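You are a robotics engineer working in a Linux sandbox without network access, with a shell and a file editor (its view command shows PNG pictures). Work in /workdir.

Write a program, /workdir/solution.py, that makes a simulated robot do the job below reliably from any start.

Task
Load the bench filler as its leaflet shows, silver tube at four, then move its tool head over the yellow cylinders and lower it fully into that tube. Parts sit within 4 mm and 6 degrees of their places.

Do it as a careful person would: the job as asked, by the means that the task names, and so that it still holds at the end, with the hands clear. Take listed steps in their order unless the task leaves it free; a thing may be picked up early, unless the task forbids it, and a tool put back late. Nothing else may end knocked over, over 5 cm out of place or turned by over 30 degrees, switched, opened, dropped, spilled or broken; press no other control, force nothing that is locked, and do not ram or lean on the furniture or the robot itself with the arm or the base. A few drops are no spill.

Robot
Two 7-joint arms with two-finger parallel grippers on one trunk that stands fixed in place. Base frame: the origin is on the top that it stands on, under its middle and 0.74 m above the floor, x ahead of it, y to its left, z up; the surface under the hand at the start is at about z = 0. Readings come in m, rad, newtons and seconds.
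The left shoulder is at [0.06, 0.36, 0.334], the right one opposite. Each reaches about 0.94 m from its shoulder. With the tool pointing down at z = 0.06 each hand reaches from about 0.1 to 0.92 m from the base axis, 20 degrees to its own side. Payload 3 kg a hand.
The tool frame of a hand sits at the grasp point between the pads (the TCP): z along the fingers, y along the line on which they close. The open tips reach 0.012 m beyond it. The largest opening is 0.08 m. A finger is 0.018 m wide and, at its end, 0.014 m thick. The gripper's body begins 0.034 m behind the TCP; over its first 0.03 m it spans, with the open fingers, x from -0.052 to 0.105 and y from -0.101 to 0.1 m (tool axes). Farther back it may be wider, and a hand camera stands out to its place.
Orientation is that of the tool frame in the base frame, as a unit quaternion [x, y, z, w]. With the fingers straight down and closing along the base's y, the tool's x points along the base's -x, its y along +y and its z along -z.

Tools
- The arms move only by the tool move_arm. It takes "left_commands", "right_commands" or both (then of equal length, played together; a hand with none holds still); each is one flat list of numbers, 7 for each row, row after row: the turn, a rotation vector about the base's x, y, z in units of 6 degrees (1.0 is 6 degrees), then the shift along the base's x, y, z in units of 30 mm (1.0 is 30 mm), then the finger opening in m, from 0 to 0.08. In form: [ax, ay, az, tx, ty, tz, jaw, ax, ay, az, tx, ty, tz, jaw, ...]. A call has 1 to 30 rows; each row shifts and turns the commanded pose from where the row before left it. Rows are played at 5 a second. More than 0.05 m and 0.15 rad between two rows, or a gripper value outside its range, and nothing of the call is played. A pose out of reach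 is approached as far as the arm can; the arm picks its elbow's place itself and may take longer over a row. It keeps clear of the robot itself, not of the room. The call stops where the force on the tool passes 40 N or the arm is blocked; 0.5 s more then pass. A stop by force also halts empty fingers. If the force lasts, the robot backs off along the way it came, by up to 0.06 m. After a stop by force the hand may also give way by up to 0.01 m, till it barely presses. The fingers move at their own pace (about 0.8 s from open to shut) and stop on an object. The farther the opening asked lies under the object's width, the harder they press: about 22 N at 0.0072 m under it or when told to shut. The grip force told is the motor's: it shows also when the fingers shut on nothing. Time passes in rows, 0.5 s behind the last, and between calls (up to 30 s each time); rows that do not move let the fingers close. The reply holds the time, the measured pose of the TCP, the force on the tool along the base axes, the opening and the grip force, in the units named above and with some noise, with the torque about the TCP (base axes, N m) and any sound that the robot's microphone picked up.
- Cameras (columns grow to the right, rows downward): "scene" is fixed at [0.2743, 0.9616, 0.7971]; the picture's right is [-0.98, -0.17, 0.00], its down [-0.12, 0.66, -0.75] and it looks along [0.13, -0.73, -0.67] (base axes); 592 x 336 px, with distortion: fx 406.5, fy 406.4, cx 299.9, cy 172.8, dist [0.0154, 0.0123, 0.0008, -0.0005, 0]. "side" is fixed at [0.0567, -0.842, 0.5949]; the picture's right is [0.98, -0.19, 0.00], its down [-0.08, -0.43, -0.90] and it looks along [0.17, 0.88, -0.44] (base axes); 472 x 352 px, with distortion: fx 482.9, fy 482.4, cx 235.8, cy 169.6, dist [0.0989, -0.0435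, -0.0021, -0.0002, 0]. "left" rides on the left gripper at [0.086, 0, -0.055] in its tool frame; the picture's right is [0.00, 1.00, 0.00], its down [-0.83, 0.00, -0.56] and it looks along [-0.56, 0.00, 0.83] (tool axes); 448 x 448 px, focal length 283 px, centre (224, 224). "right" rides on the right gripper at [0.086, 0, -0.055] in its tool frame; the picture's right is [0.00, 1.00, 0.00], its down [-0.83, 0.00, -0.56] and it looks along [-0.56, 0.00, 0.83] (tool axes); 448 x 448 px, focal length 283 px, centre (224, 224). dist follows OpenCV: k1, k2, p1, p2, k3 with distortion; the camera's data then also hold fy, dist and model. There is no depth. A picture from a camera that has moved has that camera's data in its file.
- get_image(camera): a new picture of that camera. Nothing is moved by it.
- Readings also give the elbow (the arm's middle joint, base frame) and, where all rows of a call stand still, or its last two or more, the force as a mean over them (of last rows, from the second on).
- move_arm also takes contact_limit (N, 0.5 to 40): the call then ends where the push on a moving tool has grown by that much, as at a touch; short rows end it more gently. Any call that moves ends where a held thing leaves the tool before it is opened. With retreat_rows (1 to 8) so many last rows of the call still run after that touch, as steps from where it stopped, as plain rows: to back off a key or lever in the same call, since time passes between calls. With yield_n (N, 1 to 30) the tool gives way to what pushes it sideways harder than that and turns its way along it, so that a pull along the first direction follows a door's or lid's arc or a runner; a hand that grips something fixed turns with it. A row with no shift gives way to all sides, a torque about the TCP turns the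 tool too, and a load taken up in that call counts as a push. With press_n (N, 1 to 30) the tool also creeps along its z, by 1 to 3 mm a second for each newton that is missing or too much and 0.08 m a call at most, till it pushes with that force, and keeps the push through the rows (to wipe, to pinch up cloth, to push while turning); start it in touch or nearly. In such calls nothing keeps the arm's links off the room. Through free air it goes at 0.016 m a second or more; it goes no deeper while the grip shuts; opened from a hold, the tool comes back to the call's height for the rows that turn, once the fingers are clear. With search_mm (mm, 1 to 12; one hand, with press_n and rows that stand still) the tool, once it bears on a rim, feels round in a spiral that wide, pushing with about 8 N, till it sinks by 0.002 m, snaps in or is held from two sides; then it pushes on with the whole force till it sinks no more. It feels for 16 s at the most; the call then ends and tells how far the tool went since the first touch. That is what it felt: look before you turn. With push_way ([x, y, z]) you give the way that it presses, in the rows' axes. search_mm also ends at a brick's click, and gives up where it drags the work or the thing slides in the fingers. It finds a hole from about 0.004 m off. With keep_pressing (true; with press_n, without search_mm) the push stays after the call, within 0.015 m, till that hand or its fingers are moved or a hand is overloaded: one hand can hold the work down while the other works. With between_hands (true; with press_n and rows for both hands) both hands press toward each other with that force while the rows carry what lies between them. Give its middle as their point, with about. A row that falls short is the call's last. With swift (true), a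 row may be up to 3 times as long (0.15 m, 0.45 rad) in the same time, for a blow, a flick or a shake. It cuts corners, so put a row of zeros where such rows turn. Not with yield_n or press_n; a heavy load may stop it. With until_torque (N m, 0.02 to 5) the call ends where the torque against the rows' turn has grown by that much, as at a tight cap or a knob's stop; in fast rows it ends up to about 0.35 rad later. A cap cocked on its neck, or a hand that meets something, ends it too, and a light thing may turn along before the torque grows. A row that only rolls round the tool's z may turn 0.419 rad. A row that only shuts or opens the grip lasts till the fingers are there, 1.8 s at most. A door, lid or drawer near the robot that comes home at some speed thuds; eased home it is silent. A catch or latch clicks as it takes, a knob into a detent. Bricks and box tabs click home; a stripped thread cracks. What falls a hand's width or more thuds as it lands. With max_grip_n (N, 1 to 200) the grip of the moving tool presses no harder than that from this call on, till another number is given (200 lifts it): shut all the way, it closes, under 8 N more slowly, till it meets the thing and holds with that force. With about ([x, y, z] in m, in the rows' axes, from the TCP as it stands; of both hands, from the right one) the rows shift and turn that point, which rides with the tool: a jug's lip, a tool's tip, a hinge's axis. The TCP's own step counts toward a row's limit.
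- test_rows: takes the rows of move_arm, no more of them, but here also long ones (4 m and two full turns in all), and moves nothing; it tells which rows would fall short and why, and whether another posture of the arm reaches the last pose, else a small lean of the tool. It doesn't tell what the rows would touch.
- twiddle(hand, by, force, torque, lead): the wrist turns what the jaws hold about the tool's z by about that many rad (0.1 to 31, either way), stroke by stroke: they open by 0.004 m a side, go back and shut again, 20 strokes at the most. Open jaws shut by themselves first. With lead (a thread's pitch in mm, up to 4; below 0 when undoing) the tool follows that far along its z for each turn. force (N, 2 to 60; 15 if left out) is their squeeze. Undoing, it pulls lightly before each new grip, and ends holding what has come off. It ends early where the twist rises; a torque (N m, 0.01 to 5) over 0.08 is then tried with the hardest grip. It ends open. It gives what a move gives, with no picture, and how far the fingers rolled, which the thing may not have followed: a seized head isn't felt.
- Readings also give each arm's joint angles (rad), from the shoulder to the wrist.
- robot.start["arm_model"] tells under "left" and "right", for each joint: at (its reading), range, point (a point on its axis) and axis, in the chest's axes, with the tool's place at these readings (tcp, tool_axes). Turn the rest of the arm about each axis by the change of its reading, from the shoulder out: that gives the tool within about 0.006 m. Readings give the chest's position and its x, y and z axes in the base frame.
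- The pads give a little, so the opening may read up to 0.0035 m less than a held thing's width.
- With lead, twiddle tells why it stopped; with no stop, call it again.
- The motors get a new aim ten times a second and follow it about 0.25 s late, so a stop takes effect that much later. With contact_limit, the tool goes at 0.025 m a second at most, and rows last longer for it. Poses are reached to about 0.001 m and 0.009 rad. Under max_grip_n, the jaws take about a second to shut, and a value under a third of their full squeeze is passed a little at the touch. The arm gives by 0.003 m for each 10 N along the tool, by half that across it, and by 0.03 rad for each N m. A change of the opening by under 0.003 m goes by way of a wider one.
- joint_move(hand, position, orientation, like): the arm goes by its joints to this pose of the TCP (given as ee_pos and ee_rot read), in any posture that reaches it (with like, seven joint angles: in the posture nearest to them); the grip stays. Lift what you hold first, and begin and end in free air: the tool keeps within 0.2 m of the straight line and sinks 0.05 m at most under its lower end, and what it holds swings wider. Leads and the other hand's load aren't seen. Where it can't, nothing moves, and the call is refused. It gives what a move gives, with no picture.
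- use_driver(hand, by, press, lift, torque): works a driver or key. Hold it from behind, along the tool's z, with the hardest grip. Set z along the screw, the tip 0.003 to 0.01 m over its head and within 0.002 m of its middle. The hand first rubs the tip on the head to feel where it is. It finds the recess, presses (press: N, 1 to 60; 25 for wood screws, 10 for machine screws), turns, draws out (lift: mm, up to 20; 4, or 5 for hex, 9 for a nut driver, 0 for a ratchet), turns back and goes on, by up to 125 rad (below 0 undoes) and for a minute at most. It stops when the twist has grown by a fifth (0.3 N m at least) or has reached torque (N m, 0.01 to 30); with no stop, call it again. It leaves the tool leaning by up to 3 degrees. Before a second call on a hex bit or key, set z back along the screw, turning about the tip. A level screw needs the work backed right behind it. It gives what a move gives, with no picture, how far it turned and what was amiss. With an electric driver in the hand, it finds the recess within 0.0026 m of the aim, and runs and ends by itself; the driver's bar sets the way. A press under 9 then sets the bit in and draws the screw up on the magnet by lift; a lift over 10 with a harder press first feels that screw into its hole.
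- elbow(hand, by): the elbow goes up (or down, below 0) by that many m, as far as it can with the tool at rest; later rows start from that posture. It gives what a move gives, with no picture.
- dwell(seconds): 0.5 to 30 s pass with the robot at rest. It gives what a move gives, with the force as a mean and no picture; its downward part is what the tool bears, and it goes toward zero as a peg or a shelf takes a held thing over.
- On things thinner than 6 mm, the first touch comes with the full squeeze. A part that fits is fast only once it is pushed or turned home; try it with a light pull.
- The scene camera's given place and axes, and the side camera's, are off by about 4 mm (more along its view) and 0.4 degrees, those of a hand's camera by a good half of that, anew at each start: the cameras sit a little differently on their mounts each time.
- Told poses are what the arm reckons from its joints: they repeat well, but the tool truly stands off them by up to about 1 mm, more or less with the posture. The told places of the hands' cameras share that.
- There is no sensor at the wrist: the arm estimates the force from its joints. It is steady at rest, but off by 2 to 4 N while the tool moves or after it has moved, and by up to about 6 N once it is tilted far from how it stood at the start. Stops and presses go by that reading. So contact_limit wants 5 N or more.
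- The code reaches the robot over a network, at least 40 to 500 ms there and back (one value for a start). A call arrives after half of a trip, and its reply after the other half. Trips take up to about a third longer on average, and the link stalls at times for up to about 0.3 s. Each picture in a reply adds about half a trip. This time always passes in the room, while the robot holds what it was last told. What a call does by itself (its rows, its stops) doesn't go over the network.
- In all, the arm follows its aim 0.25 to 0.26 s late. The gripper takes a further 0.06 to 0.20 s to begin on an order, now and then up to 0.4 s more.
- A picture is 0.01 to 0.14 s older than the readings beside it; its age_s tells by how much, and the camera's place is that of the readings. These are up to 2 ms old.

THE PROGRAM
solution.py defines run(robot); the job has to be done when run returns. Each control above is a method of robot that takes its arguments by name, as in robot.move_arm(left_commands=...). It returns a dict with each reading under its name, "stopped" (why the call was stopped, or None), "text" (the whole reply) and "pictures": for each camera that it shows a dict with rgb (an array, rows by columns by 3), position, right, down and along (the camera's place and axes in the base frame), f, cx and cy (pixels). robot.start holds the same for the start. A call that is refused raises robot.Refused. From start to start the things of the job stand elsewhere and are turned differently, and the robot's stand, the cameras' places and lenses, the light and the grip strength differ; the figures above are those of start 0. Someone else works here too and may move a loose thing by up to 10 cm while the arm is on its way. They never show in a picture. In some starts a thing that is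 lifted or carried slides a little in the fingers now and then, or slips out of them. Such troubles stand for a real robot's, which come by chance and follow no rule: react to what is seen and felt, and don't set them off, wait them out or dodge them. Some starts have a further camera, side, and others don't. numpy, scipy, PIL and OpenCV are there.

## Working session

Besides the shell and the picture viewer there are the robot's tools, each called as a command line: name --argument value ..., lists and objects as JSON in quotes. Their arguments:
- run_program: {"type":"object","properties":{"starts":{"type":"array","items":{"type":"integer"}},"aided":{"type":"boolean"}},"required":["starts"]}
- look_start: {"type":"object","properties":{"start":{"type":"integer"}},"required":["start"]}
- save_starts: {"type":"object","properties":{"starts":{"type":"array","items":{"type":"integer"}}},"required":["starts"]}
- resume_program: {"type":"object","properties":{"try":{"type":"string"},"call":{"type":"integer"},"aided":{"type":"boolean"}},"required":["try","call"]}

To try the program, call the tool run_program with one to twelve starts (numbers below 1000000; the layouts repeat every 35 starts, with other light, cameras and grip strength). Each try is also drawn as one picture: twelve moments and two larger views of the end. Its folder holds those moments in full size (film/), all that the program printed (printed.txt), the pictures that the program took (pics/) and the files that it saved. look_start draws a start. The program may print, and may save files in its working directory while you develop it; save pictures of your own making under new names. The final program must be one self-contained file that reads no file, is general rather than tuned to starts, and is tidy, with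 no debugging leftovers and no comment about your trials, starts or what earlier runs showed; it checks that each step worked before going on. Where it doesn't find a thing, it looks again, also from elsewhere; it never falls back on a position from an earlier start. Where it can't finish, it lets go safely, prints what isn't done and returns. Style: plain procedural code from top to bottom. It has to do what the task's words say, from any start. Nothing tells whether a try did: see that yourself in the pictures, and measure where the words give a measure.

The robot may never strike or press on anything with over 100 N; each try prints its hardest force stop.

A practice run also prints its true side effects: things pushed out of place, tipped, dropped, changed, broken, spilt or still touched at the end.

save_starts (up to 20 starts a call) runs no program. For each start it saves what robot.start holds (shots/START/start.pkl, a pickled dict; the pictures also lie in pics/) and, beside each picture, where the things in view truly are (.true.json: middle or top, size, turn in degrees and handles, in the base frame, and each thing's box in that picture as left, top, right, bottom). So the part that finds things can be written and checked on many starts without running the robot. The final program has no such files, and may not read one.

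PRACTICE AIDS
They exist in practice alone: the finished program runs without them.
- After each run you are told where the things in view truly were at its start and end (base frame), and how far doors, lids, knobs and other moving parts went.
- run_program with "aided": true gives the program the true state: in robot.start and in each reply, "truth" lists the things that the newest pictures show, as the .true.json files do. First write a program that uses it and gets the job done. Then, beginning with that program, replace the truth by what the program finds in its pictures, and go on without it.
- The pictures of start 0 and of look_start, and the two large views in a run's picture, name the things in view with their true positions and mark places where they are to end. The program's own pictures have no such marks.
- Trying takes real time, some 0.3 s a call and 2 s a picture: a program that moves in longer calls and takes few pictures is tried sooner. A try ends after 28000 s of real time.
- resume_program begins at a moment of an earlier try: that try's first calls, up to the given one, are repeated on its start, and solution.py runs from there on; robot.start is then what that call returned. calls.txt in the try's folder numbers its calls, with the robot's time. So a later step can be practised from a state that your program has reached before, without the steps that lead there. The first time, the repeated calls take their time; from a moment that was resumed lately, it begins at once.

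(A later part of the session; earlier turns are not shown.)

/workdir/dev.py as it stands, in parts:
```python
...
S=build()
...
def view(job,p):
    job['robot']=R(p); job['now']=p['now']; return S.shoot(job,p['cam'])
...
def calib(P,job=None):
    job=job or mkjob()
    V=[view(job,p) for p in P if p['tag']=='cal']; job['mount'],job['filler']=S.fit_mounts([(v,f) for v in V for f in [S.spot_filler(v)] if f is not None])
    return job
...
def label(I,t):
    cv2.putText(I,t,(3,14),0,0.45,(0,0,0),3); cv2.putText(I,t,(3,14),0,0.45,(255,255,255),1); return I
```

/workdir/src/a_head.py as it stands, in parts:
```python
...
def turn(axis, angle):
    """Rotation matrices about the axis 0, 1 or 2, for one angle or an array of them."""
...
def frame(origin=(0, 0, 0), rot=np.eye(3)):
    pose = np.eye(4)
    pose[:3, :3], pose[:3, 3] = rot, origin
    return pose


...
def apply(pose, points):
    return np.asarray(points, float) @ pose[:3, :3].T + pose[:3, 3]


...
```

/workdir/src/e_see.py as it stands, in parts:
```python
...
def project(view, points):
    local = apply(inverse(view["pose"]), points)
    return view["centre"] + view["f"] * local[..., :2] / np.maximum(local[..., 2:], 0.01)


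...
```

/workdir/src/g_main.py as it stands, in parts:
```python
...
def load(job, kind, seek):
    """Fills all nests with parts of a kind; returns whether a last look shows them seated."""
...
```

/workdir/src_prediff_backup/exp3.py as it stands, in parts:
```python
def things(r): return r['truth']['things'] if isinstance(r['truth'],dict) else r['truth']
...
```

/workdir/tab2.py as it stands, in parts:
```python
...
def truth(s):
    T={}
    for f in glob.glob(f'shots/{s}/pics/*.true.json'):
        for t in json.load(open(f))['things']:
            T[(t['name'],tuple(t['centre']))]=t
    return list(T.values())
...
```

View /workdir/runs/027_start30/film.png

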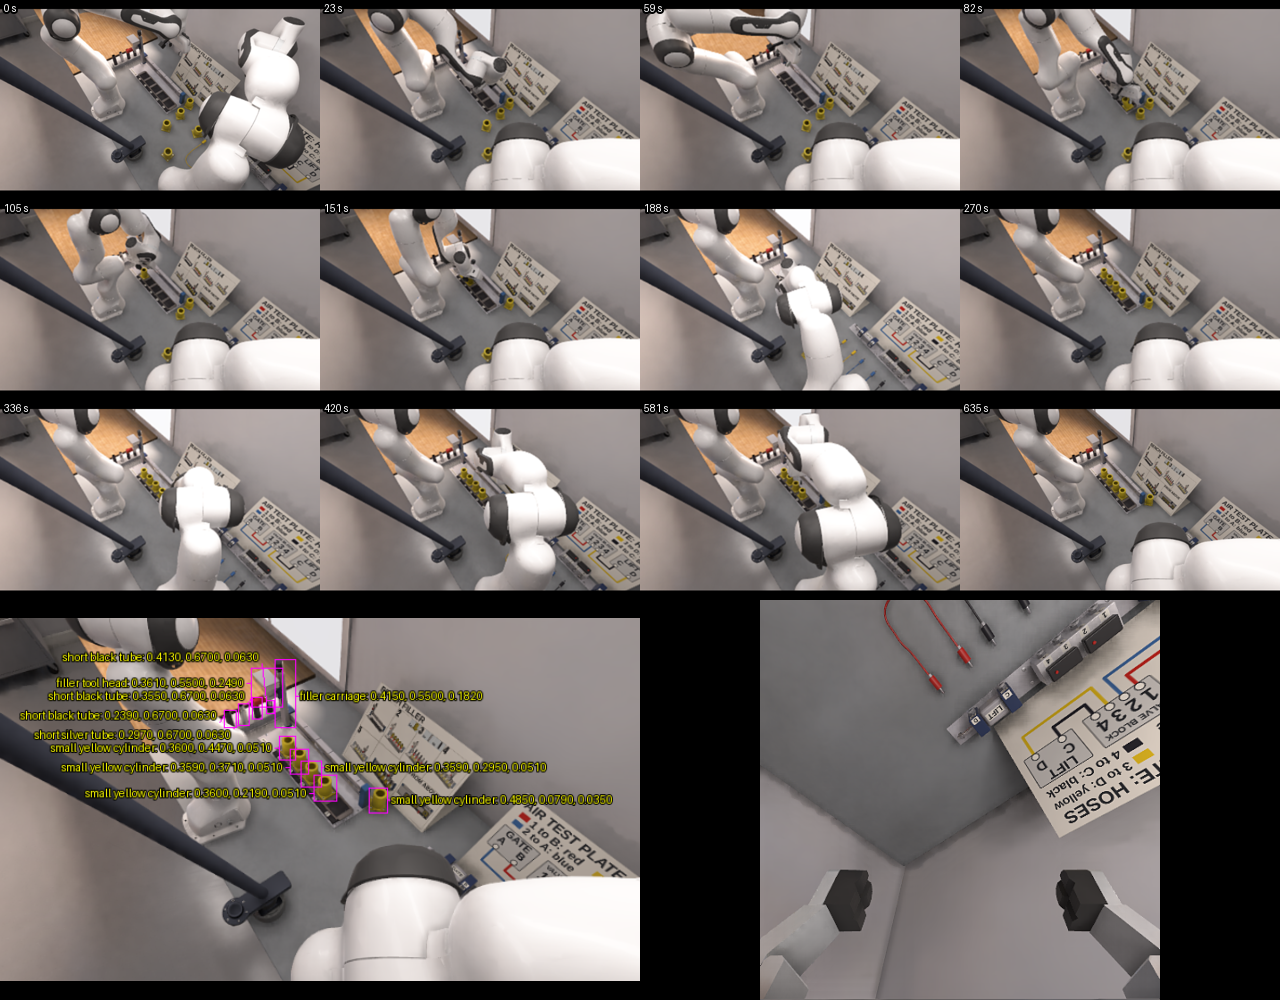

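```bash
cd /workdir && cat sim.py dev.py data.py ed.py mk.sh t_rec.py; grep "locate holder" runs/027_start30/log.txt | cut -c1-170 | sed -n 1,40p
```

```text
# kinematic stand-in for planning tests
from dev import *
from tab2 import truth
import pickle,itertools
from scipy.spatial.transform import Rotation
D0=pickle.load(open('shots/0/start.pkl','rb'))
def setq(job,h,q):
    T=S.tool_at(job,h,q); job['now'].update({h+'_joint angles':q,h+'_ee_pos':T[:3,3],h+'_ee_rot':Rotation.from_matrix(T[:3,:3]).as_quat()}); job['aim'][h]=T
def setjaw(job,h,w): job['now'][h+'_gripper_width']=job['jaw'][h]=w
def newjob(y0):
    job=mkjob(); job.update(now={},aim={},jaw={},range=np.array(D0['arm_model']['left']['range']),trouble={h:[] for h in S.HANDS},busy='right',random=np.random.default_rng(0),filler=S.frame((0.36,y0-0.255,0)))
    job['last seen']=None; job['dead ends']=[]
    for h in S.HANDS: setq(job,h,S.PARKED); setjaw(job,h,0.08)
    return job
def add(job,kind,pose,state,silver=False):
    p=dict(name=next(job['names']),kind=kind,pose=pose,state=state,silver=silver,views=[]); job['parts'].append(p); return p
def layout(s):
    T=truth(s); y0=round([t for t in T if 'tube' in t['name']][0]['centre'][1]-0.12,3); job=newjob(y0)
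    for t in T:
        if 'yellow cyl' in t['name']: add(job,'holder',S.frame((*t['centre'][:2],0),S.turn(2,np.radians(t['yaw']))),'standing')
    for i,g in enumerate(S.rack_slots(job)): add(job,'tube',g,'seated',i==1)
    return job,y0
def yawlean(pose): return int(round(np.degrees(np.arctan2(-pose[0,1],pose[1,1])))),int(round(np.degrees(np.arctan2(-pose[2,0],-pose[2,2]))))
def move(job,plan):
    h,part=plan['hand'],plan['part']; kind=part['kind']; out={}
    setq(job,S.OTHER[h],S.PARKED); job['busy']=h; setjaw(job,h,S.PICK_JAW[kind])
    stops=[]
    def swing(job,hand,q,l=0): stops.append(q); setq(job,hand,q); return True
    S.swing_to=swing
    ok=S.travel(job,h,plan['hover']); setq(job,h,plan['hover']); S.forget(job,part); grip=S.inverse(plan['pose'])@part['pose']; setjaw(job,h,S.WIDTH[kind])
    poses=[plan['target']@S.frame(rot=S.turn(2,np.radians(sp)))@S.inverse(grip) for sp in range(0,360,S.SYMMETRY[kind])]
    o=S.plan_hovers(job,h,poses,S.PUT_JAW[kind],S.LEAST_RISE[kind],S.RISE[kind]); txt=f'{h[0]}{plan["cost"]:.1f}{yawlean(plan["pose"])}'
    if not ok: txt+='NOROUTE1'
    if not o: txt+='NOPUT'
    else:
        part['grip']=grip; t=time.time(); stops[:]=list(S.plan_bypass(job,h,part,plan['target'])); txt+=f' {time.time()-t:.0f}s'; ok=True
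        if not stops: ok=S.travel(job,h,o[0][3],S.part_balls(kind,grip)); txt+=' GEN'
        setq(job,h,stops[-1] if ok else o[0][3])
        Q=[plan['hover']]+stops; path=np.vstack([[S.apply(S.tool_at(job,h,q),grip[:3,3]) for q in np.linspace(a,b,8)] for a,b in zip(Q,Q[1:])]) if ok else np.zeros((1,3))
        txt+=f' n{len(stops)} z{100*path[:,2].max():.0f} L{100*S.length(np.diff(path,axis=0)).sum():.0f}'+('' if ok else 'NOROUTE2'); job['path']=path
    part['pose']=plan['target']; part['state']='seated'; job['parts'].append(part)
    return txt.replace(', ',',')
def reach(job,plan):
    h=plan['hand']; setq(job,S.OTHER[h],S.PARKED); job['busy']=h; setjaw(job,h,0)
    def swing(job,hand,q,l=0): setq(job,hand,q); return True
    S.swing_to=swing
    return S.travel(job,h,plan['hover'])
import sys,types,time,numpy as np,cv2
from data import *
np.set_printoptions(precision=4,suppress=True,linewidth=200)
def build(names=('a_head','b_kin','c_move','d_plan','e_see','f_find','g_main')):
    m=types.ModuleType('S'); m.log=lambda *a:(print(*a) if m.VERBOSE else None); m.VERBOSE=False; m.note=lambda **k:None; m.against=lambda *a:''
    for n in names: exec(compile(open(f'src/{n}.py').read(),f'src/{n}.py','exec'),m.__dict__)
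    return m
S=build()
class R:
    def __init__(s,p): s.p=p
    def dwell(s,seconds): return s.p['now']
    def get_image(s,camera): return {'pictures':{camera:s.p['pic']}}
def mkjob():
    return dict(mount={h:np.eye(4) for h in S.HANDS},shoulder={'left':np.array([.06,.36,.334]),'right':np.array([.06,-.36,.334])},carriage=0.255,lowered=0,parts=[],filler=None,disproved=[],names=__import__('itertools').count())
def view(job,p):
    job['robot']=R(p); job['now']=p['now']; return S.shoot(job,p['cam'])
def draw(p,v,items,scale=1,crop=None):
    I=cv2.resize(np.ascontiguousarray(p['pic']['rgb'][...,::-1]),None,fx=scale,fy=scale,interpolation=cv2.INTER_CUBIC); c=None
    for shape,pose,solids,col in items:
        for ch,pieces in S.SHAPES[shape].items():
            pts,n=S.outline(v,pose,pieces,solids,np.zeros((0,2))); px=(S.project(v,S.apply(pose,pts))+0.5)*scale-0.5
            if c is None: c=(S.project(v,S.apply(pose,np.vstack(pieces)))+0.5)*scale; c=(c.min(0)+c.max(0))/2
            for u in px: cv2.circle(I,tuple(np.round(u).astype(int)),0,col,-1)
    if crop: I=cv2.getRectSubPix(I,crop,tuple(np.round(c)+0.5))
    return np.ascontiguousarray(I[::-1,::-1])
def calib(P,job=None):
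    job=job or mkjob()
    V=[view(job,p) for p in P if p['tag']=='cal']; job['mount'],job['filler']=S.fit_mounts([(v,f) for v in V for f in [S.spot_filler(v)] if f is not None])
    return job
def tpose(t):
    return S.frame([*t['centre'][:2],t['foot_top_z'][0]],S.turn(2,np.radians(t['yaw'])))
def kind_of(t): return 'tube' if 'tube' in t['name'] else 'holder' if 'yellow cyl' in t['name'] else None
def closest(job,p,kind):
    return min([t for t in things(p) if kind_of(t)==kind],key=lambda t:S.length(t['centre']-S.tool(job,p['cam'])[:3,3]+[0,0,.04]))
def tsolids(job,p,but=None):
    sol=list(S.filler_solids(job).values())+S.room_solids(job)
    for t in things(p):
        if kind_of(t) and t is not but and t['tilt']<20: sol+=S.part_solids(dict(kind=kind_of(t),pose=tpose(t)))
    return sol
def drawm(p,v,items,scale=3,crop=(300,300)):
    I=cv2.resize(np.ascontiguousarray(p['pic']['rgb'][...,::-1]),None,fx=scale,fy=scale,interpolation=cv2.INTER_CUBIC); c=None
    for shape,pose,solids in items:
        px=np.zeros((0,2))
        for ch,pieces in S.SHAPES[shape].items():
            pts,n=S.outline(v,pose,pieces,solids,px); px=S.project(v,S.apply(pose,pts)); pieces=list(S.SHAPES[shape].values())[-1]
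            if c is None: c=(S.project(v,S.apply(pose,np.vstack(pieces)))+0.5)*scale; c=(c.min(0)+c.max(0))/2
            if not len(pts): continue
            sharp=ch in('yellow','red'); off,con=S.edges(v['colour' if sharp else ch],px,n,3,False)
            pol=(S.sample(v[ch],px-3*n)>S.HUE)&(S.sample(v[ch],px+3*n)<S.HUE+0.05) if sharp else con>-1
            for u,o,k,g in zip(px,off,con,pol):
                col=(255,0,255) if not g else (255,0,0) if k<0.06 else (0,255,0) if abs(o)<1.2 else (0,0,255)
                cv2.circle(I,tuple(np.round((u+0.5)*scale-0.5).astype(int)),1,col,-1)
    if crop: I=cv2.getRectSubPix(I,crop,tuple(np.round(c)+0.5))
    return np.ascontiguousarray(I[::-1,::-1])
def label(I,t):
    cv2.putText(I,t,(3,14),0,0.45,(0,0,0),3); cv2.putText(I,t,(3,14),0,0.45,(255,255,255),1); return I
import pickle,glob,numpy as np,cv2
from mont import mont
RUNS={int(d.split('start')[1]):d for d in sorted(glob.glob('runs/01[23]_start*'))}
def load(s):
    P=pickle.load(open((RUNS[s] if isinstance(s,int) else s)+'/P.pkl','rb'))
    for i,p in enumerate(P): p['tag']=p.get('notes',[{}])[0].get('tag',''); p['i']=i
    return P
def up(p): return np.ascontiguousarray(p['pic']['rgb'][::-1,::-1,::-1])
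def things(p): return p['truth']['things'] if isinstance(p['truth'],dict) else p['truth']
class Ed:
    def __init__(s,name): s.f=f'src/{name}.py' if '.' not in name else name; s.s=open(s.f).read()
    def __enter__(s): return s
    def __exit__(s,t,*a):
        if t is None: open(s.f,'w').write(s.s)
    def sub(s,a,b,new):
        i=s.s.index(a); j=s.s.index(b,i) if b else len(s.s); s.s=s.s[:i]+new+s.s[j:]
    def rep(s,a,b):
        assert s.s.count(a)==1,(s.s.count(a),a); s.s=s.s.replace(a,b)
#!/bin/bash
cd /workdir
if [ "$1" = final ]; then cat src/{a_head,b_kin,c_move,d_plan,e_see,f_find,g_main}.py | grep -v '#DBG' > solution.py
else cat src/{a_head,b_kin,c_move,d_plan,e_see,f_find,g_main}.py ${1:+src/$1.py} src/dbg.py > solution.py; fi
python -c "import solution" && (python -m pyflakes solution.py 2>/dev/null; wc -l solution.py)
# closed-loop recovery test: toy physics for drops and pushes, the real planner
from sim import *
import toy,mujoco,os
from toy2 import cls
from multiprocessing import Pool
def sample(i):
    rng=np.random.default_rng(i); y0=rng.choice([.45,.55,.4,.5,.35],p=np.array([20,7,3,3,2])/35); k=rng.integers(5); nest=5-k
    order=[2,1,3,4,0]; seated=tuple(range(nest+1,6)); racked=order[k+1:]; x=-0.005+(order[k]-2)*0.058; yn=S.NEST_Y[nest]
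    side=0.14 if x>0 or rng.random()<0.5 else -0.1
    if i>=1000: side=-0.1
    W=np.array([(x,.375,.08),(side,.34,.13),(side,.2,.13),(0,yn,.11)]); L=np.cumsum([0,*S.length(np.diff(W,axis=0))]); m=toy.model(y0,seated,racked,4e-4,1)
    while True:
        s=rng.uniform(0,L[-1]); j=np.searchsorted(L,s)-1; u=S.unit(W[j+1]-W[j]); p,r=toy.drop(m,W[j]+u*(s-L[j]),u*rng.uniform(0.03,0.2),rng)
        if p[2]>0 and abs(r[2,2])<0.95: return y0,seated,racked,p,r
def sim_push(y0,seated,racked,F,part,plan):
    m=toy.model(y0,seated,racked,4e-4,1,finger=True); d=mujoco.MjData(m); G=S.inverse(F); T=G@part['pose']@S.frame((0,0,.0575))
    wx=lambda R_:np.roll(Rotation.from_matrix(R_).as_quat(),1)
    d.qpos[:3]=T[:3,3]; d.qpos[3:7]=wx(T[:3,:3]); P=G@plan['pose']; d.mocap_quat[0]=d.qpos[10:14]=wx(P[:3,:3]); d.qpos[7:10]=P[:3,3]; n=int(S.length(plan['way'])/0.02/0.01)
    for k in range(n+150):
        d.mocap_pos[0]=P[:3,3]+plan['way']*min(k/n,1); mujoco.mj_step(m,d,5)
    R_=np.zeros(9); mujoco.mju_quat2Mat(R_,d.qpos[3:7]); return d.qpos[:3].copy(),R_.reshape(3,3)
def pose_of(F,p,r):
    a=r[:,2]; return F@S.laid('tube',p,np.arctan2(a[1],a[0]),np.arccos(a[2]))
def desc(p,r): return f'({100*p[0]:.0f},{100*p[1]:.0f},{100*p[2]:.0f} h{np.degrees(np.arctan2(r[1,2],r[0,2])):.0f}'+(f' t{np.degrees(np.arccos(r[2,2])):.0f})' if abs(r[2,2])>.1 else ')')
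def setup(i):
    y0,seated,racked,p,r=sample(i); job=newjob(y0); F=job['filler']; job['busy']='left'; job['carriage']=float(os.environ.get('CAR',0.255))
    for n in range(5): add(job,'holder',S.seat(F,'holder',n+1),'seated')
    for n in seated: add(job,'tube',S.seat(F,'tube',n),'seated',n==4)
    nest=5-len(seated)
    for j,k in enumerate(racked): add(job,'tube',S.rack_slots(job)[k],'seated',nest==5 and j==0)['slot']=k
    return job,add(job,'tube',pose_of(F,p,r),'lying',nest==4),y0,p,r
def one(i):
    t=time.time(); job,part,y0,p,r=setup(i); F=job['filler']; out=[f'{i} {cls(p,r,y0)} y{100*y0:.0f} '+desc(p,r)]; ok=False
    for it in range(16):
        plan=S.next_move(job,'tube')
        if not plan: break
        h=plan['hand']; job['busy']=h
        if plan['part'] is not part: plan['part']['pose']=plan.get('target',plan['part']['pose']); out.append('.' if 'target' in plan else 'PUSHOTHER'); continue
        if os.environ.get('ROUTE') and not reach(job,plan): out.append('NOROUTE'); continue
        if 'way' in plan:
            tubes=[q for q in S.parts_of(job,'tube') if q is not part]
            p,r=sim_push(y0,[S.seated_at(job,q) for q in tubes],[q['slot'] for q in tubes if not S.seated_at(job,q)],F,part,plan); part['pose']=pose_of(F,p,r)
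            out.append(f"P{h[0]}[{100*plan['way'][0]:.0f},{100*plan['way'][1]:.0f}]"+desc(p,r))
            if p[2]<0: break
        else:
            part['pose']=plan['target']; ok=bool(S.seated_at(job,part)); out.append(f"{'N' if ok else 'L' if S.tilt(plan['target'])>1 else 'S'}{h[0]}{plan['cost']:.0f}")
            if ok: break
    if not ok and len(out)>7: out=out[:5]+['...']+out[-2:]
    return ok,('ok ' if ok else 'XX ')+' '.join(out)+f' {time.time()-t:.0f}s'
if __name__=='__main__':
    a=sys.argv[1]; ids=range(*map(int,a.split(':'))) if ':' in a else map(int,a.split(','))
    R_=[]
    with Pool(2) as P:
        for r in P.imap(one,list(ids)): R_.append(r[0]); print(r[1],flush=True)
    print(sum(R_),len(R_))
[31 48 p6]   locate holder 1 standing 0.81 true [0.373, -0.125, 0.035] err [-0.1 -0.2 -0. ] tilt 0.0/0 yaw 1.1
[31 48 p6]   locate holder 1 standing 0.67 true [0.367, 0.031, 0.035] err [-0.4 -0.3 -0. ] tilt 0.0/0 yaw 1.3
[31 48 p6]   locate holder 1 standing 0.55 true [0.244, 0.016, 0.035] err [-0.2 -0.3 -0. ] tilt 0.0/0 yaw 1.5
[31 48 p6]   locate holder 1 standing 0.76 true [0.465, 0.056, 0.035] err [-1.  -0.1  0. ] tilt 0.0/0 yaw 0.3
[36 59 p7]   locate holder 1 standing 0.87 true [0.367, 0.031, 0.035] err [-0.8  0.5 -0. ] tilt 0.0/0 yaw 0.2
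[36 59 p7]   locate holder 1 standing 0.85 true [0.244, 0.016, 0.035] err [0.4 0.6 0. ] tilt 0.0/0 yaw 1.4
[39 63 p8]   locate holder 1 standing 0.69 true [0.373, -0.125, 0.035] err [-0.7  0.5 -0. ] tilt 0.0/0 yaw -0.6
[39 63 p8]   locate holder 1 standing 0.85 true [0.367, 0.031, 0.035] err [-1.6 -0.   0. ] tilt 0.0/0 yaw 0.5
[39 63 p8]   locate holder 1 standing 0.85 true [0.244, 0.016, 0.035] err [-0.5 -0.2  0. ] tilt 0.0/0 yaw 0.7
[39 63 p8]   locate holder 1 standing 0.83 true [0.465, 0.056, 0.035] err [-1.5  0.   0. ] tilt 0.0/0 yaw 0.4
[39 63 p8]   locate holder 1 standing 0.82 true [0.147, -0.126, 0.035] err [-0.3  0.3 -0. ] tilt 0.0/0 yaw -0.1
[44 72 p9]   locate holder 1 standing 0.83 true [0.244, 0.016, 0.035] err [-0.3  0.3 -0. ] tilt 0.0/0 yaw 0.2
[66 105 p12]   locate holder 1 seated 0.96 true [0.36, 0.447, 0.051] err [-0.1 -0.3 -0. ] tilt 0.0/0 yaw 0.2
[73 121 p13]   locate holder 1 standing 0.82 true [0.367, 0.031, 0.035] err [-0.9  0.1 -0. ] tilt 0.0/0 yaw 0.4
[93 154 p16]   locate holder 1 seated 0.91 true [0.359, 0.371, 0.051] err [ 0.7 -0.3 -0. ] tilt 0.0/0 yaw 0.2
[101 168 p17]   locate holder 1 standing 0.86 true [0.373, -0.125, 0.035] err [-0.1 -0.3 -0. ] tilt 0.0/0 yaw -0.3
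[119 193 p20]   locate holder 1 seated 0.79 true [0.359, 0.295, 0.051] err [ 1.1  0.9 -0. ] tilt 0.0/0 yaw 0.2
[124 203 p21]   locate holder 1 standing 0.91 true [0.147, -0.126, 0.035] err [-0.3  0.2 -0. ] tilt 0.0/0 yaw 0.2
[142 228 p24]   locate holder 1 seated 0.79 true [0.36, 0.219, 0.051] err [0.4 0.5 0. ] tilt 0.0/0 yaw -0.0
[149 249 p25]   locate holder 1 standing 0.92 true [0.465, 0.056, 0.035] err [-0.2 -0.4  0. ] tilt 0.0/0 yaw 0.1
[157 263 p26]   locate holder 1 standing 0.74 true [0.465, 0.064, 0.035] err [ 0.1 -1.  -0. ] tilt 0.0/0 yaw -2.3
[163 278 p27]   locate holder 1 standing 0.73 true [0.465, 0.064, 0.035] err [-0.3  0.1 -0. ] tilt 0.0/0 yaw 0.1
[171 292 p28]   locate holder 1 standing 0.65 true [0.466, 0.064, 0.035] err [-0.5  0.1 -0. ] tilt 0.0/0 yaw 1.3
[178 308 p29]   locate holder 1 standing 0.80 true [0.466, 0.064, 0.035] err [-0.3  0.1 -0. ] tilt 0.0/0 yaw 0.6
[186 322 p30]   locate holder 1 standing 0.70 true [0.467, 0.065, 0.035] err [-1.  -0.4 -0. ] tilt 0.0/0 yaw 0.7
[192 336 p31]   locate holder 1 free 0.63 true [0.467, 0.065, 0.035] err [ 0.1 -0.1 -1.9] tilt 0.2/0 yaw 0.5
[201 352 p32]   locate holder 1 standing 0.71 true [0.468, 0.065, 0.035] err [-0.4 -0.1 -0. ] tilt 0.0/0 yaw 0.4
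[208 369 p33]   locate holder 1 standing 0.91 true [0.468, 0.065, 0.035] err [-0.4 -0.4  0. ] tilt 0.0/0 yaw -0.4
[216 383 p34]   locate holder 1 standing 0.32 true [0.468, 0.065, 0.035] err [  4.3 -10.1  -0. ] tilt 0.0/0 yaw -3.5
[222 391 p36]   locate holder 1 standing 0.73 true [0.468, 0.065, 0.035] err [-1.1  0.3 -0. ] tilt 0.0/0 yaw -0.0
[228 406 p37]   locate holder 1 standing 0.63 true [0.468, 0.065, 0.035] err [-0.5  0.6 -0. ] tilt 0.0/0 yaw 0.2
[242 428 p40]   locate holder 1 standing 0.74 true [0.469, 0.066, 0.035] err [-1.2 -0.3 -0. ] tilt 0.0/0 yaw 0.0
[249 446 p41]   locate holder 1 standing 0.78 true [0.469, 0.066, 0.035] err [-0.7 -1.1  0. ] tilt 0.0/0 yaw 0.1
[257 460 p42]   locate holder 1 standing 0.87 true [0.47, 0.066, 0.035] err [-0.7  0.8 -0. ] tilt 0.0/0 yaw -0.1
[264 478 p43]   locate holder 1 standing 0.84 true [0.47, 0.066, 0.035] err [0.1 0.9 0. ] tilt 0.0/0 yaw -0.0
[273 494 p44]   locate holder 1 standing 0.84 true [0.471, 0.067, 0.035] err [0.3 0.1 0. ] tilt 0.0/0 yaw -0.6
[280 510 p45]   locate holder 1 standing 0.80 true [0.471, 0.067, 0.035] err [-0.5 -0.1 -0. ] tilt 0.0/0 yaw -0.4
[288 524 p46]   locate holder 1 standing 0.74 true [0.472, 0.068, 0.035] err [-0.2 -0.3 -0. ] tilt 0.0/0 yaw 0.3
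[294 537 p47]   locate holder 1 standing 0.75 true [0.472, 0.068, 0.035] err [-0.1 -0.1 -0. ] tilt 0.0/0 yaw 0.2
[302 551 p48]   locate holder 1 standing 0.70 true [0.475, 0.07, 0.035] err [-1.3 -0.4 -0. ] tilt 0.0/0 yaw 0.5
```

```bash
cd /workdir && cat src/e_see.py
```

```text
# ---------------------------------------------------------------- pictures

def camera_pose(job, hand, picture):
    """A hand camera's pose as it is told, but tied to the place that is read for the tool."""
    axes = np.column_stack([picture["right"], picture["down"], picture["along"]])
    return frame(tool(job, hand)[:3, 3] + axes @ CAMERA[:3, :3].T @ CAMERA[:3, 3], axes)


def finger_solids(pose, jaw):
    return [box(pose, (-x, x), sorted((s * (jaw / 2 + y0), s * (jaw / 2 + y1))), z)
            for s in (-1, 1) for x, y0, y1, z in ((0.0095, -0.001, 0.015, (-0.009, 0.013)),
                                                  (0.0105, 0.002, 0.021, (-0.02, -0.005)),
                                                  (0.011, 0.008, 0.028, (-0.045, -0.014)))]


def shoot(job, hand):
    """A picture from a hand's camera, with the channels in which edges are sought."""
    job["now"] = job["robot"].dwell(seconds=0.5)
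    picture = job["robot"].get_image(camera=hand)["pictures"][hand]
    colour = np.sqrt(cv2.GaussianBlur(np.asarray(picture["rgb"], np.float32), (0, 0), 0.7) / 128)
    red, green, blue = np.moveaxis(colour, 2, 0)
    light = colour.mean(axis=2)
    return {"hand": hand, "joints": joints(job, hand),
            "pose": camera_pose(job, hand, picture) @ job["mount"][hand],
            "f": picture["f"], "centre": np.array([picture["cx"], picture["cy"]]) - 0.5,
            "fingers": finger_solids(tool(job, hand), opening(job, hand)),
            "colour": colour, "light": light, "dark": -light, "white": np.percentile(light, 70),
            "yellow": np.minimum(red, green) - blue, "red": red - np.maximum(green, blue)}


def project(view, points):
    local = apply(inverse(view["pose"]), points)
    return view["centre"] + view["f"] * local[..., :2] / np.maximum(local[..., 2:], 0.01)


def on_level(view, pixels, height):
    """Where the lines of sight through pixels meet a level plane."""
    flat = (np.asarray(pixels, float) - view["centre"]) / view["f"]
    rays = flat @ view["pose"][:3, :2].T + view["pose"][:3, 2]
    eye = view["pose"][:3, 3]
    return eye + rays * (height - eye[2]) / np.minimum(rays[..., 2:], -1e-3)


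def in_picture(view, pixels, border=2):
    size = np.array(view["light"].shape[::-1])
    return np.all((pixels >= border) & (pixels <= size - 1 - border), axis=-1)


def sample(image, pixels):
    if image.ndim == 3:
        return np.stack([sample(image[..., k], pixels) for k in range(image.shape[2])], axis=-1)
    return ndimage.map_coordinates(image, [pixels[..., 1], pixels[..., 0]], order=1, mode="nearest")


def hidden(eye, points, solids):
    """Which of the points lie in or behind one of the solids."""
    covered = np.zeros(len(points), bool)
    for solid in solids:
        to_solid, half, rounding = solid
        start = apply(to_solid, eye)
        size = half + [rounding, rounding, 0]
        t = (np.array([[-size], [size]]) - start) / (apply(to_solid, points) - start + 1e-12)
        first = np.maximum(t.min(axis=0).max(axis=1), 0)
        last = np.minimum(t.max(axis=0).min(axis=1), 1)
        hit = first < last
        if hit.any():
            shares = np.linspace(first[hit], last[hit], 9)[..., None]
            covered[hit] |= distance(solid, eye + shares * (points[hit] - eye)).min(axis=0) < 0
    return covered


def visible(view, points, solids):
    return (in_picture(view, project(view, points))
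            & ~hidden(view["pose"][:3, 3], points, solids + view["fingers"]))


# ---------------------------------------------------------------- fitting shapes to edges

HUE = 0.18


def block(x, y, z):
    return np.array(list(itertools.product(x, y, z)), float)


def lathe(*rings):
    """The corners of a round piece, given as (radius, height) pairs."""
    angles = np.linspace(0, 2 * np.pi, 40, endpoint=False)
    return np.array([(r * np.cos(a), r * np.sin(a), z) for r, z in rings for a in angles])


def both(half, middle=0.0):
    return middle - half, middle + half


def bevelled(middle, half, bevel):
    return np.vstack([block(*map(both, half - less, middle)) for less in bevel * (1 - np.eye(3))])


LABEL_PIECES = [block(both(0.0066), both(0.0082), [0]) + label for label in LABELS]
DIVIDER_PIECES = [block(both(0.029), both(0.0072, y * PITCH), [0.0223]) for y in np.arange(-1.5, 2)]
HOLDER_PIECES = [bevelled((0, 0, 0.005), (0.02785, 0.02785, 0.00445), 0.00115),
                 lathe((0.02275, 0.009), (0.02275, 0.0681), (0.02185, HOLDER_HEIGHT))]
TUBE_PIECES = [lathe((0.0128, 0), (0.0128, 0.09), (NECK_RADIUS, 0.0945)),
               lathe((NECK_RADIUS, 0.09), (NECK_RADIUS, TUBE_HEIGHT))]
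MOUTH = lathe((NECK_RADIUS - 0.001, TUBE_HEIGHT))

# A shape lists channels, each with the convex pieces that together stand out in it. Where two
# outlines run close together, the first one counts.
SHAPES = {
    "labels": {"light": LABEL_PIECES},
    "tray": {"light": LABEL_PIECES + DIVIDER_PIECES},
    "holder": {"yellow": HOLDER_PIECES},
    "sunk holder": {"yellow": [np.maximum(corners, [-1, -1, 0.0066]) for corners in HOLDER_PIECES]},
    "tube": {"dark": [MOUTH], "colour": TUBE_PIECES},
    "glossy tube": {"dark": [MOUTH], "gloss": TUBE_PIECES},
    "held tube": {"colour": TUBE_PIECES, "dark": [MOUTH]},
    "handle": {"red": [bevelled((HANDLE_X, 0, HANDLE_Z), (0.0225, 0.0105, 0.0095), 0.0025)]},
}


def outline(view, pose, pieces, solids, taken):
    """Points on the pieces' visible outline, away from the taken pixels, and its normals there."""
    eye = apply(inverse(pose), view["pose"][:3, 3])
    points, normals, hulls = [np.zeros((0, 3))], [np.zeros((0, 2))], []
    for corners in pieces:
        if np.ptp(corners[:, 2]) == 0 and unit(eye - corners[0])[2] < 0.25:
            continue
        pixels = project(view, apply(pose, corners))
        order = cv2.convexHull(pixels.astype(np.float32), returnPoints=False)[:, 0]
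        order = np.append(order, order[0])
        sides = np.diff(pixels[order], axis=0)
        outward = unit(sides)[:, ::-1] * [1, -1]
        way = np.append(0, np.cumsum(length(sides)))
        count = int(np.clip(way[-1] / 2, 8, 300))
        at = np.interp((np.arange(count) + 0.5) * way[-1] / count, way, np.arange(len(way)))
        side = np.minimum(at.astype(int), len(sides) - 1)
        first, second = corners[order[side]], corners[order[side + 1]]
        points.append(first + (at - side)[:, None] * (second - first))
        normals.append(outward[side])
        hulls.append((outward, np.sum(outward * pixels[order[:-1]], axis=1)))
    points, normals = np.vstack(points), np.vstack(normals)
    keep = visible(view, apply(pose, points), solids)
    beyond = project(view, apply(pose, points)) + normals
    keep &= np.all(length(beyond[:, None] - taken) > 6, axis=1)
    for outward, limits in hulls:
        keep &= np.any(beyond @ outward.T > limits, axis=1)
    return points[keep], normals[keep]


def edges(image, pixels, normals, reach, glossy):
    """How far along each normal the image falls most (in colour: changes most), and how much.

    A glossy thing has strong edges within it, and a faint outline that is calm outside.
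    """
    steps = np.arange(-reach - 0.5, reach + 0.6, 0.5)
    spots = pixels[:, None] + steps[:, None] * normals[:, None]
    fall = sum(sample(image, spots - normals[:, None] + aside)
               - sample(image, spots + normals[:, None] + aside)
               for s in (-0.8, 0.8) for aside in [normals[:, None, ::-1] * [s, -s]]) / 2
    if image.ndim == 3:
        fall = length(fall)
    before, here, after = fall[:, :-2], fall[:, 1:-1], fall[:, 2:]
    peaks = np.where((here > before) & (here >= after), np.maximum(here, 0), 0)
    merit = np.sqrt(peaks)
    if glossy:
        outside = np.minimum(np.arange(here.shape[1])[:, None] + np.arange(4, 10), here.shape[1] - 1)
        merit = np.minimum(peaks, 0.1) / (0.03 + np.abs(here[:, outside]).max(axis=2))
        peaks = 1.6 * peaks
    best = np.arange(len(pixels)), np.argmax(merit / (1 + (steps[1:-1] / reach) ** 2), axis=1)
    bend = np.minimum(before + after - 2 * here, -1e-6)
    return steps[1:-1][best[1]] + np.clip((before - after) / bend / 4, -0.3, 0.3)[best], peaks[best]


def misfit(view, shape, poses, solids, reach):
    """A row for each point of a shape's outline at the first of the poses.

    It tells how far the point moves outward in each further pose, its normal, how far out the
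    picture's edge lies, and how plain that is. Hue is blurred in the pictures, so the shortest
    reach goes by the whole colour.
    """
    rows, pixels = [], np.zeros((0, 2))
    for channel, pieces in SHAPES[shape].items():
        points, normals = outline(view, poses[0], pieces, solids, pixels)
        pixels, *moved = [project(view, apply(pose, points)) for pose in poses]
        sharp = reach <= 3 and channel in ("yellow", "red")
        image = view["colour" if sharp or channel == "gloss" else channel]
        offset, contrast = edges(image, pixels, normals, reach, channel == "gloss")
        if sharp:
            contrast *= ((sample(view[channel], pixels - 3 * normals) > HUE)
                         & (sample(view[channel], pixels + 3 * normals) < HUE + 0.05))
        rows.append(np.column_stack([*np.sum((moved - pixels) * normals, axis=2), normals, offset,
                                     np.clip((contrast - 0.03) / 0.07, 0, 1)]))
    return np.vstack(rows)


def fit(views, shape, pose, spread, solids, reaches=(9, 6, 4, 3, 3), pivot=np.eye(4)):
    """The pose near a guess that the pictures show, and the share of its outline that fits.

    The spread tells how far the guess may be off, as a shift and a turn of the pivot, a frame
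    in the shape. Each round seeks edges within its reach in pixels. The outline may be a little
    wider or narrower, and each picture after the first a little out of place.
    """
    spread = np.concatenate([spread, [0.3, 1e-4, 1e-4], [0.25, 0.25] * (len(views) - 1)])
    x = 0 * spread
    for reach in reaches:
        poses = [nudged(pose @ pivot, x[:6] + step) @ inverse(pivot)
                 for step in 1e-5 * np.eye(7, 6, -1)]
        rows = [misfit(view, shape, poses, solids, reach) for view in views]
        normals, rows = block_diag(*[some[:, 6:8] for some in rows]), np.vstack(rows)
        slopes = np.column_stack([rows[:, :6] / 1e-5, np.ones(len(rows)), normals])
        misses, trust, step = rows[:, 8] - slopes[:, 6:] @ x[6:], rows[:, 9], 0 * x
        for scale in np.geomspace(reach, reach / 4, 5):
            weighted = slopes.T * trust / (1 + ((misses - slopes @ step) / scale) ** 2) ** 2
            step = np.linalg.solve(weighted @ slopes + np.diag(2 / spread ** 2),
                                   weighted @ misses - 2 * x / spread ** 2)
        x += step
    matched = np.sqrt(trust) * np.clip(1.6 - np.abs(misses - slopes @ step), 0, 1)
    rarity = np.sum(normals @ normals.T > 0.95, axis=1) ** -0.5
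    return (nudged(pose @ pivot, x[:6]) @ inverse(pivot),
            min(matched.sum() / max(len(trust), 30), matched @ rarity / max(rarity.sum(), 1)))


def peaks_of(image, size, count):
    """The pixels of the highest local maxima."""
    rows, columns = np.nonzero(image == ndimage.maximum_filter(image, size))
    order = np.argsort(-image[rows, columns])[:count]
    return np.column_stack([columns, rows])[order]


def spot_filler(view):
    """The filler's pose, from five white labels in a row beside five dark nests, or None."""
    blur = 0.0035 * view["f"] / (view["pose"][2, 3] - LABEL_Z)
    light = cv2.GaussianBlur(view["light"], (0, 0), blur)
    peaks = peaks_of(light - cv2.GaussianBlur(light, (0, 0), 2 * blur), int(4 * blur), 250)
    spots = on_level(view, peaks, LABEL_Z)
    black = np.vstack([LABELS + by for by in ((-LABEL_X, 0, 0), (0, -0.022, 0), (0, 0.022, 0))])
    best, found = 1.05, None
    for a, b in spots[np.argwhere(np.abs(length(spots[:, None] - spots) - 4 * PITCH) < 0.018)]:
        pose = frame((a + b) / 2, turn(2, np.arctan2(b[0] - a[0], a[1] - b[1]))) @ frame(-LABELS[2])
        stretch = [1, length(a - b) / (4 * PITCH), 1]
        contrast = (sample(light, project(view, apply(pose, LABELS * stretch))).min()
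                    / sample(light, project(view, apply(pose, black * stretch))).max())
        if contrast > best:
            best, found = contrast, pose
    if found is None:
        return None
    spread = [0.005, 0.005, 0.01, 0.02, 1e-4, 0.03]
    found, share = fit([view], "labels", found, spread, [], (2 * blur, 2 * blur, 3, 3))
    log("filler contrast %.2f share %.2f" % (best, share))  #DBG
    return found if share > 0.7 else None


def fit_mounts(sightings):
    """How the cameras truly sit on the hands, and the filler's pose, from (view, filler) pairs."""
    def unpack(x):
        return ({"left": nudged(np.eye(4), x[:6]), "right": nudged(np.eye(4), x[6:12])},
                nudged(upright(sightings[0][1], 0.0), x[12:18]))

    def misses(x):
        mounts, filler = unpack(x)
        pixels = [project({**view, "pose": shifted(view["pose"], arm_error) @ mounts[view["hand"]]},
                          apply(filler, LABELS)) - project(view, apply(seen, LABELS))
                  for (view, seen), arm_error in zip(sightings, x[18:].reshape(-1, 3))]
        return np.append(np.ravel(pixels) / 0.15, x / spread)

    spread = np.array([0.0025, 0.0025, 0.005, 0.004, 0.004, 0.004] * 2
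                      + [0.02, 0.02, 0.0006, 0.001, 0.001, 0.05] + [0.0003] * 3 * len(sightings))
    x = least_squares(misses, 0 * spread, x_scale=spread).x
    log("mounts", (1000 * x[[0, 1, 2, 6, 7, 8]]).round(1), np.degrees(x[[3, 4, 5, 9, 10, 11]]).round(2), "rms %.2f" % (0.15 * misses(x)[:-len(x)].std()), unpack(x)[1][:3, 3], np.degrees(unpack(x)[1][1, 0]).round(2))  #DBG
    return unpack(x)


def spot_head(job, view):
    """Reads the carriage's place and the head's depth from the red handle; returns success."""
    red = cv2.GaussianBlur(np.float32(view["red"] > HUE + 0.07), (0, 0), 12)
    to_filler = inverse(job["filler"])
    eye = apply(to_filler, view["pose"][:3, 3])
    for point in apply(to_filler, on_level(view, peaks_of(red, 25, 3), HANDLE_Z)):
        _, y, z = eye + (point - eye) * (HANDLE_X - eye[0]) / (point[0] - eye[0])
        if abs(z - HANDLE_Z + HEAD_STROKE / 2) < HEAD_STROKE:
            pose, share = fit([view], "handle", job["filler"] @ frame((0, y, z - HANDLE_Z)),
                              [1e-5, 0.01, 0.01, 1e-5, 1e-5, 1e-5], [])
            log("head", (to_filler @ pose)[1:3, 3], "share %.2f" % share)  #DBG
            if share > 0.6:
                job["carriage"], job["lowered"] = (to_filler @ pose)[1:3, 3] * [1, -1]
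                return True
    return False
```

```bash
cd /workdir && cat t35.py t_plan.py tab2.py | head -70; python - <<'E'
from tab2 import truth
for t in truth(30):
    if 'tube' not in t['name'] and 'yellow cyl' not in t['name']: print({k:v for k,v in t.items() if k!='box'})
E
```

```text
from data import *
import sys
for d in sorted(glob.glob('runs/01[2378]_*')+glob.glob('runs/02[2-9]*')):
    try: P=load(d)
    except: continue
    seen={}
    for p in P:
        for t in things(p) if p['truth'] else []:
            n=t['name']
            if 'tube' in n or 'yellow cyl' in n or 'filler t' in n or 'carri' in n or 'plug' in n: continue
            c=np.array(t['centre']); L=seen.setdefault(n,[])
            if not any(np.abs(c-s[1]).max()<0.004 for s in L): L.append((p['i'],c,t.get('yaw'),p['n']))
    o={n:[(i,k,c[:2].tolist(),y) for i,c,y,k in L] for n,L in seen.items() if len(L)>1}
    if o: print(d[5:],o)
print(seen.keys())
from sim import *
from multiprocessing import Pool
def one(s):
    job,y0=layout(s); out=[f'{s} y0={y0}']; t=time.time()
    for kind in('holder','tube'):
        while S.loose(job,kind):
            plan=S.next_move(job,kind)
            if not plan: out.append('NOPLAN'); break
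            out.append(move(job,plan))
            if len(out)>16: break
        out.append('\n   ')
    return ' | '.join(out[:-1])+f' {time.time()-t:.0f}s'
for r in Pool(2).imap(one,[int(a) for a in sys.argv[1:]]): print(r)
import json,glob,pickle,sys,numpy as np
def truth(s):
    T={}
    for f in glob.glob(f'shots/{s}/pics/*.true.json'):
        for t in json.load(open(f))['things']:
            T[(t['name'],tuple(t['centre']))]=t
    return list(T.values())
if __name__=='__main__':
  allY=[]
  for s in range(35):
    T=truth(s)
    d=pickle.load(open(f'shots/{s}/start.pkl','rb'))
    Y=np.array([t['centre'][:2] for t in T if 'yellow cyl' in t['name']])
    tb=sorted([(t['centre'][:2],t['name'].split()[1][0]) for t in T if 'tube' in t['name']])
    ry=tb[0][0][1]
    D=np.linalg.norm(Y[:,None]-Y[None],axis=2)+np.eye(5)
    allY.append(Y)
    print(s,'L',np.round(d['left_ee_pos'],2),'R',np.round(d['right_ee_pos'],2),tb[0][0],''.join(t[1] for t in tb),'Yx',Y[:,0].min(),Y[:,0].max(),'Yy',Y[:,1].min(),Y[:,1].max(),'mind %.3f'%D.min(),[t['centre'][:2] for t in T if 'leaf' in t['name']], np.round(d['left_ee_rot'],1))
{'name': 'filler leaflet', 'centre': [0.614, 0.12, 0.133], 'size': [0.42, 0.193, 0.265], 'yaw': -90.0, 'tilt': 0, 'foot_top_z': [0.0, 0.265]}
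{'name': 'filler tool head', 'centre': [0.361, 0.55, 0.249], 'handles': [[0.314, 0.55, 0.209]], 'moves': 'slides', 'axis': [0.0, 0.0, -1.0], 'now': 0.0, 'shut_open': [0.0, 0.04]}
{'name': 'filler carriage', 'centre': [0.415, 0.55, 0.182], 'handles': [[0.414, 0.55, 0.308]], 'moves': 'slides', 'axis': [0.0, -1.0, 0.0], 'now': 0.0, 'shut_open': [0.0, 0.407]}
{'name': 'hose chart', 'centre': [0.624, -0.44, 0.133], 'size': [0.42, 0.193, 0.265], 'yaw': -90.0, 'tilt': 0, 'foot_top_z': [0.0, 0.265]}
```

```bash
cd /workdir && python - <<'E'
from tab2 import truth
import numpy as np
for s in range(35):
    T=truth(s)
    y0=round([t for t in T if 'tube' in t['name']][0]['centre'][1]-0.12,3)
    L=[(t['centre'][:2],t['yaw']) for t in T if 'leaflet' in t['name']]; H=[(t['centre'][:2],t['yaw']) for t in T if 'chart' in t['name']]
    Y=np.array([t['centre'][:2] for t in T if 'yellow cyl' in t['name']]); k=Y[:,0].argmax()
    print(s,y0,L,H,'holder maxx',Y[k], 'miny',Y[Y[:,1].argmin()], len(Y))
E
```

```text
0 0.4 [] [] holder maxx [ 0.432 -0.17 ] miny [ 0.333 -0.257] 5
1 0.45 [] [([0.624, -0.54], -90.0)] holder maxx [ 0.388 -0.211] miny [ 0.388 -0.211] 5
2 0.45 [([0.614, 0.02], -90.0)] [([0.624, -0.54], -90.0)] holder maxx [ 0.455 -0.057] miny [ 0.358 -0.207] 5
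3 0.55 [([0.606, 0.164], -88.0)] [([0.624, -0.44], -90.0)] holder maxx [0.429 0.   ] miny [ 0.384 -0.098] 5
4 0.45 [([0.599, 0.018], -94.0)] [([0.624, -0.54], -90.0)] holder maxx [ 0.432 -0.094] miny [ 0.382 -0.209] 5
5 0.45 [([0.59, 0.089], -94.0)] [([0.624, -0.54], -90.0)] holder maxx [ 0.437 -0.186] miny [ 0.303 -0.238] 5
6 0.35 [([0.59, -0.053], -91.0)] [] holder maxx [ 0.428 -0.194] miny [ 0.324 -0.282] 5
7 0.45 [] [([0.624, -0.54], -90.0)] holder maxx [ 0.433 -0.081] miny [ 0.391 -0.201] 5
8 0.45 [([0.614, 0.02], -90.0)] [([0.624, -0.54], -90.0)] holder maxx [ 0.437 -0.168] miny [ 0.296 -0.216] 5
9 0.45 [] [([0.624, -0.54], -90.0)] holder maxx [ 0.43 -0.08] miny [ 0.188 -0.226] 5
10 0.5 [([0.611, 0.101], -90.0)] [] holder maxx [ 0.443 -0.042] miny [ 0.247 -0.191] 5
11 0.45 [] [([0.624, -0.54], -90.0)] holder maxx [ 0.422 -0.13 ] miny [ 0.408 -0.215] 5
12 0.4 [] [([0.624, -0.59], -90.0)] holder maxx [ 0.42  -0.115] miny [ 0.221 -0.27 ] 5
13 0.4 [([0.61, -0.035], -91.0)] [([0.624, -0.59], -90.0)] holder maxx [ 0.429 -0.168] miny [ 0.332 -0.278] 5
14 0.55 [([0.617, 0.136], -90.0)] [] holder maxx [0.465 0.001] miny [ 0.39  -0.124] 5
15 0.5 [([0.607, 0.097], -87.0)] [([0.624, -0.49], -90.0)] holder maxx [ 0.371 -0.057] miny [ 0.341 -0.151] 5
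16 0.45 [([0.615, 0.022], -89.0)] [] holder maxx [ 0.442 -0.114] miny [ 0.344 -0.214] 5
17 0.5 [([0.585, 0.042], -93.0)] [([0.624, -0.49], -90.0)] holder maxx [ 0.397 -0.162] miny [ 0.397 -0.162] 5
18 0.55 [([0.598, 0.129], -88.0)] [] holder maxx [ 0.384 -0.013] miny [ 0.16  -0.123] 5
19 0.45 [([0.614, 0.02], -90.0)] [([0.624, -0.54], -90.0)] holder maxx [ 0.458 -0.069] miny [ 0.285 -0.234] 5
20 0.45 [([0.612, -0.004], -90.0)] [([0.624, -0.54], -90.0)] holder maxx [ 0.426 -0.072] miny [ 0.342 -0.17 ] 5
21 0.45 [] [([0.624, -0.54], -90.0)] holder maxx [ 0.466 -0.165] miny [ 0.466 -0.165] 5
22 0.45 [] [([0.624, -0.54], -90.0)] holder maxx [ 0.434 -0.079] miny [ 0.249 -0.219] 5
23 0.45 [] [([0.624, -0.54], -90.0)] holder maxx [ 0.454 -0.08 ] miny [ 0.132 -0.205] 5
24 0.45 [([0.614, 0.02], -90.0)] [([0.624, -0.54], -90.0)] holder maxx [ 0.433 -0.11 ] miny [ 0.308 -0.172] 5
25 0.55 [([0.605, 0.092], -90.0)] [([0.624, -0.44], -90.0)] holder maxx [0.444 0.014] miny [ 0.312 -0.086] 5
26 0.45 [] [([0.624, -0.54], -90.0)] holder maxx [ 0.437 -0.072] miny [ 0.378 -0.222] 5
27 0.35 [([0.601, -0.101], -86.0)] [([0.624, -0.64], -90.0)] holder maxx [ 0.413 -0.156] miny [ 0.344 -0.252] 5
28 0.45 [] [([0.624, -0.54], -90.0)] holder maxx [ 0.401 -0.192] miny [ 0.263 -0.212] 5
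29 0.55 [([0.607, 0.161], -92.0)] [([0.624, -0.44], -90.0)] holder maxx [ 0.446 -0.044] miny [ 0.297 -0.087] 5
30 0.55 [([0.614, 0.12], -90.0)] [([0.624, -0.44], -90.0)] holder maxx [0.465 0.056] miny [ 0.147 -0.126] 5
31 0.45 [([0.608, 0.066], -90.0)] [([0.624, -0.54], -90.0)] holder maxx [ 0.443 -0.05 ] miny [ 0.271 -0.21 ] 5
32 0.45 [] [([0.624, -0.54], -90.0)] holder maxx [ 0.439 -0.089] miny [ 0.284 -0.201] 5
33 0.45 [] [] holder maxx [ 0.404 -0.096] miny [ 0.165 -0.253] 5
34 0.55 [([0.612, 0.139], -90.0)] [([0.624, -0.44], -90.0)] holder maxx [0.459 0.029] miny [ 0.203 -0.104] 5
```

```bash
cd /workdir && cat mont.py; cat > t51.py <<'E'
from dev import *
P=load('runs/027_start31'); job=calib(P); ims=[]
L=[t for p in P for t in things(p) if 'leaflet' in t['name']][0]; print(L)
T=S.frame((*L['centre'][:2],0),S.turn(2,np.radians(L['yaw']+90)))
C=S.apply(T,[(-.0965,-.21,0),(-.0965,.21,0),(.0965,.21,.265),(.0965,-.21,.265)])
for p in P[:12]:
    v=view(job,p); I=np.ascontiguousarray(p['pic']['rgb'][...,::-1]).copy()
    for a,b in zip(C,np.roll(C,1,0)):
        for u in S.project(v,np.linspace(a,b,30)): cv2.circle(I,tuple(np.round(u).astype(int)),1,(0,0,255),-1)
    ims.append(label(np.ascontiguousarray(I[::-1,::-1]),f"{p['i']} {p['tag']} {p['cam']}"))
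cv2.imwrite('v/leaf.png',np.vstack([np.hstack(ims[i:i+4]) for i in (0,4,8)]))
E
python t51.py
```

```text
import sys,cv2,numpy as np
def mont(out,files,cols=2,s=1.0):
    ims=[cv2.imread(f) if isinstance(f,str) else f for f in files]
    ims=[cv2.resize(i,None,fx=s,fy=s,interpolation=cv2.INTER_CUBIC) for i in ims]
    H=max(i.shape[0] for i in ims);W=max(i.shape[1] for i in ims)
    rows=(len(ims)+cols-1)//cols
    M=np.zeros((rows*H,cols*W,3),np.uint8)
    for k,i in enumerate(ims):
        M[k//cols*H:k//cols*H+i.shape[0],k%cols*W:k%cols*W+i.shape[1]]=i
    cv2.imwrite(out,M)
if __name__=='__main__':
    mont(sys.argv[1],sys.argv[4:],int(sys.argv[2]),float(sys.argv[3]))
{'name': 'filler leaflet', 'centre': [0.608, 0.066, 0.133], 'size': [0.42, 0.193, 0.265], 'yaw': -90.0, 'tilt': 0, 'foot_top_z': [0.0, 0.265]}
```

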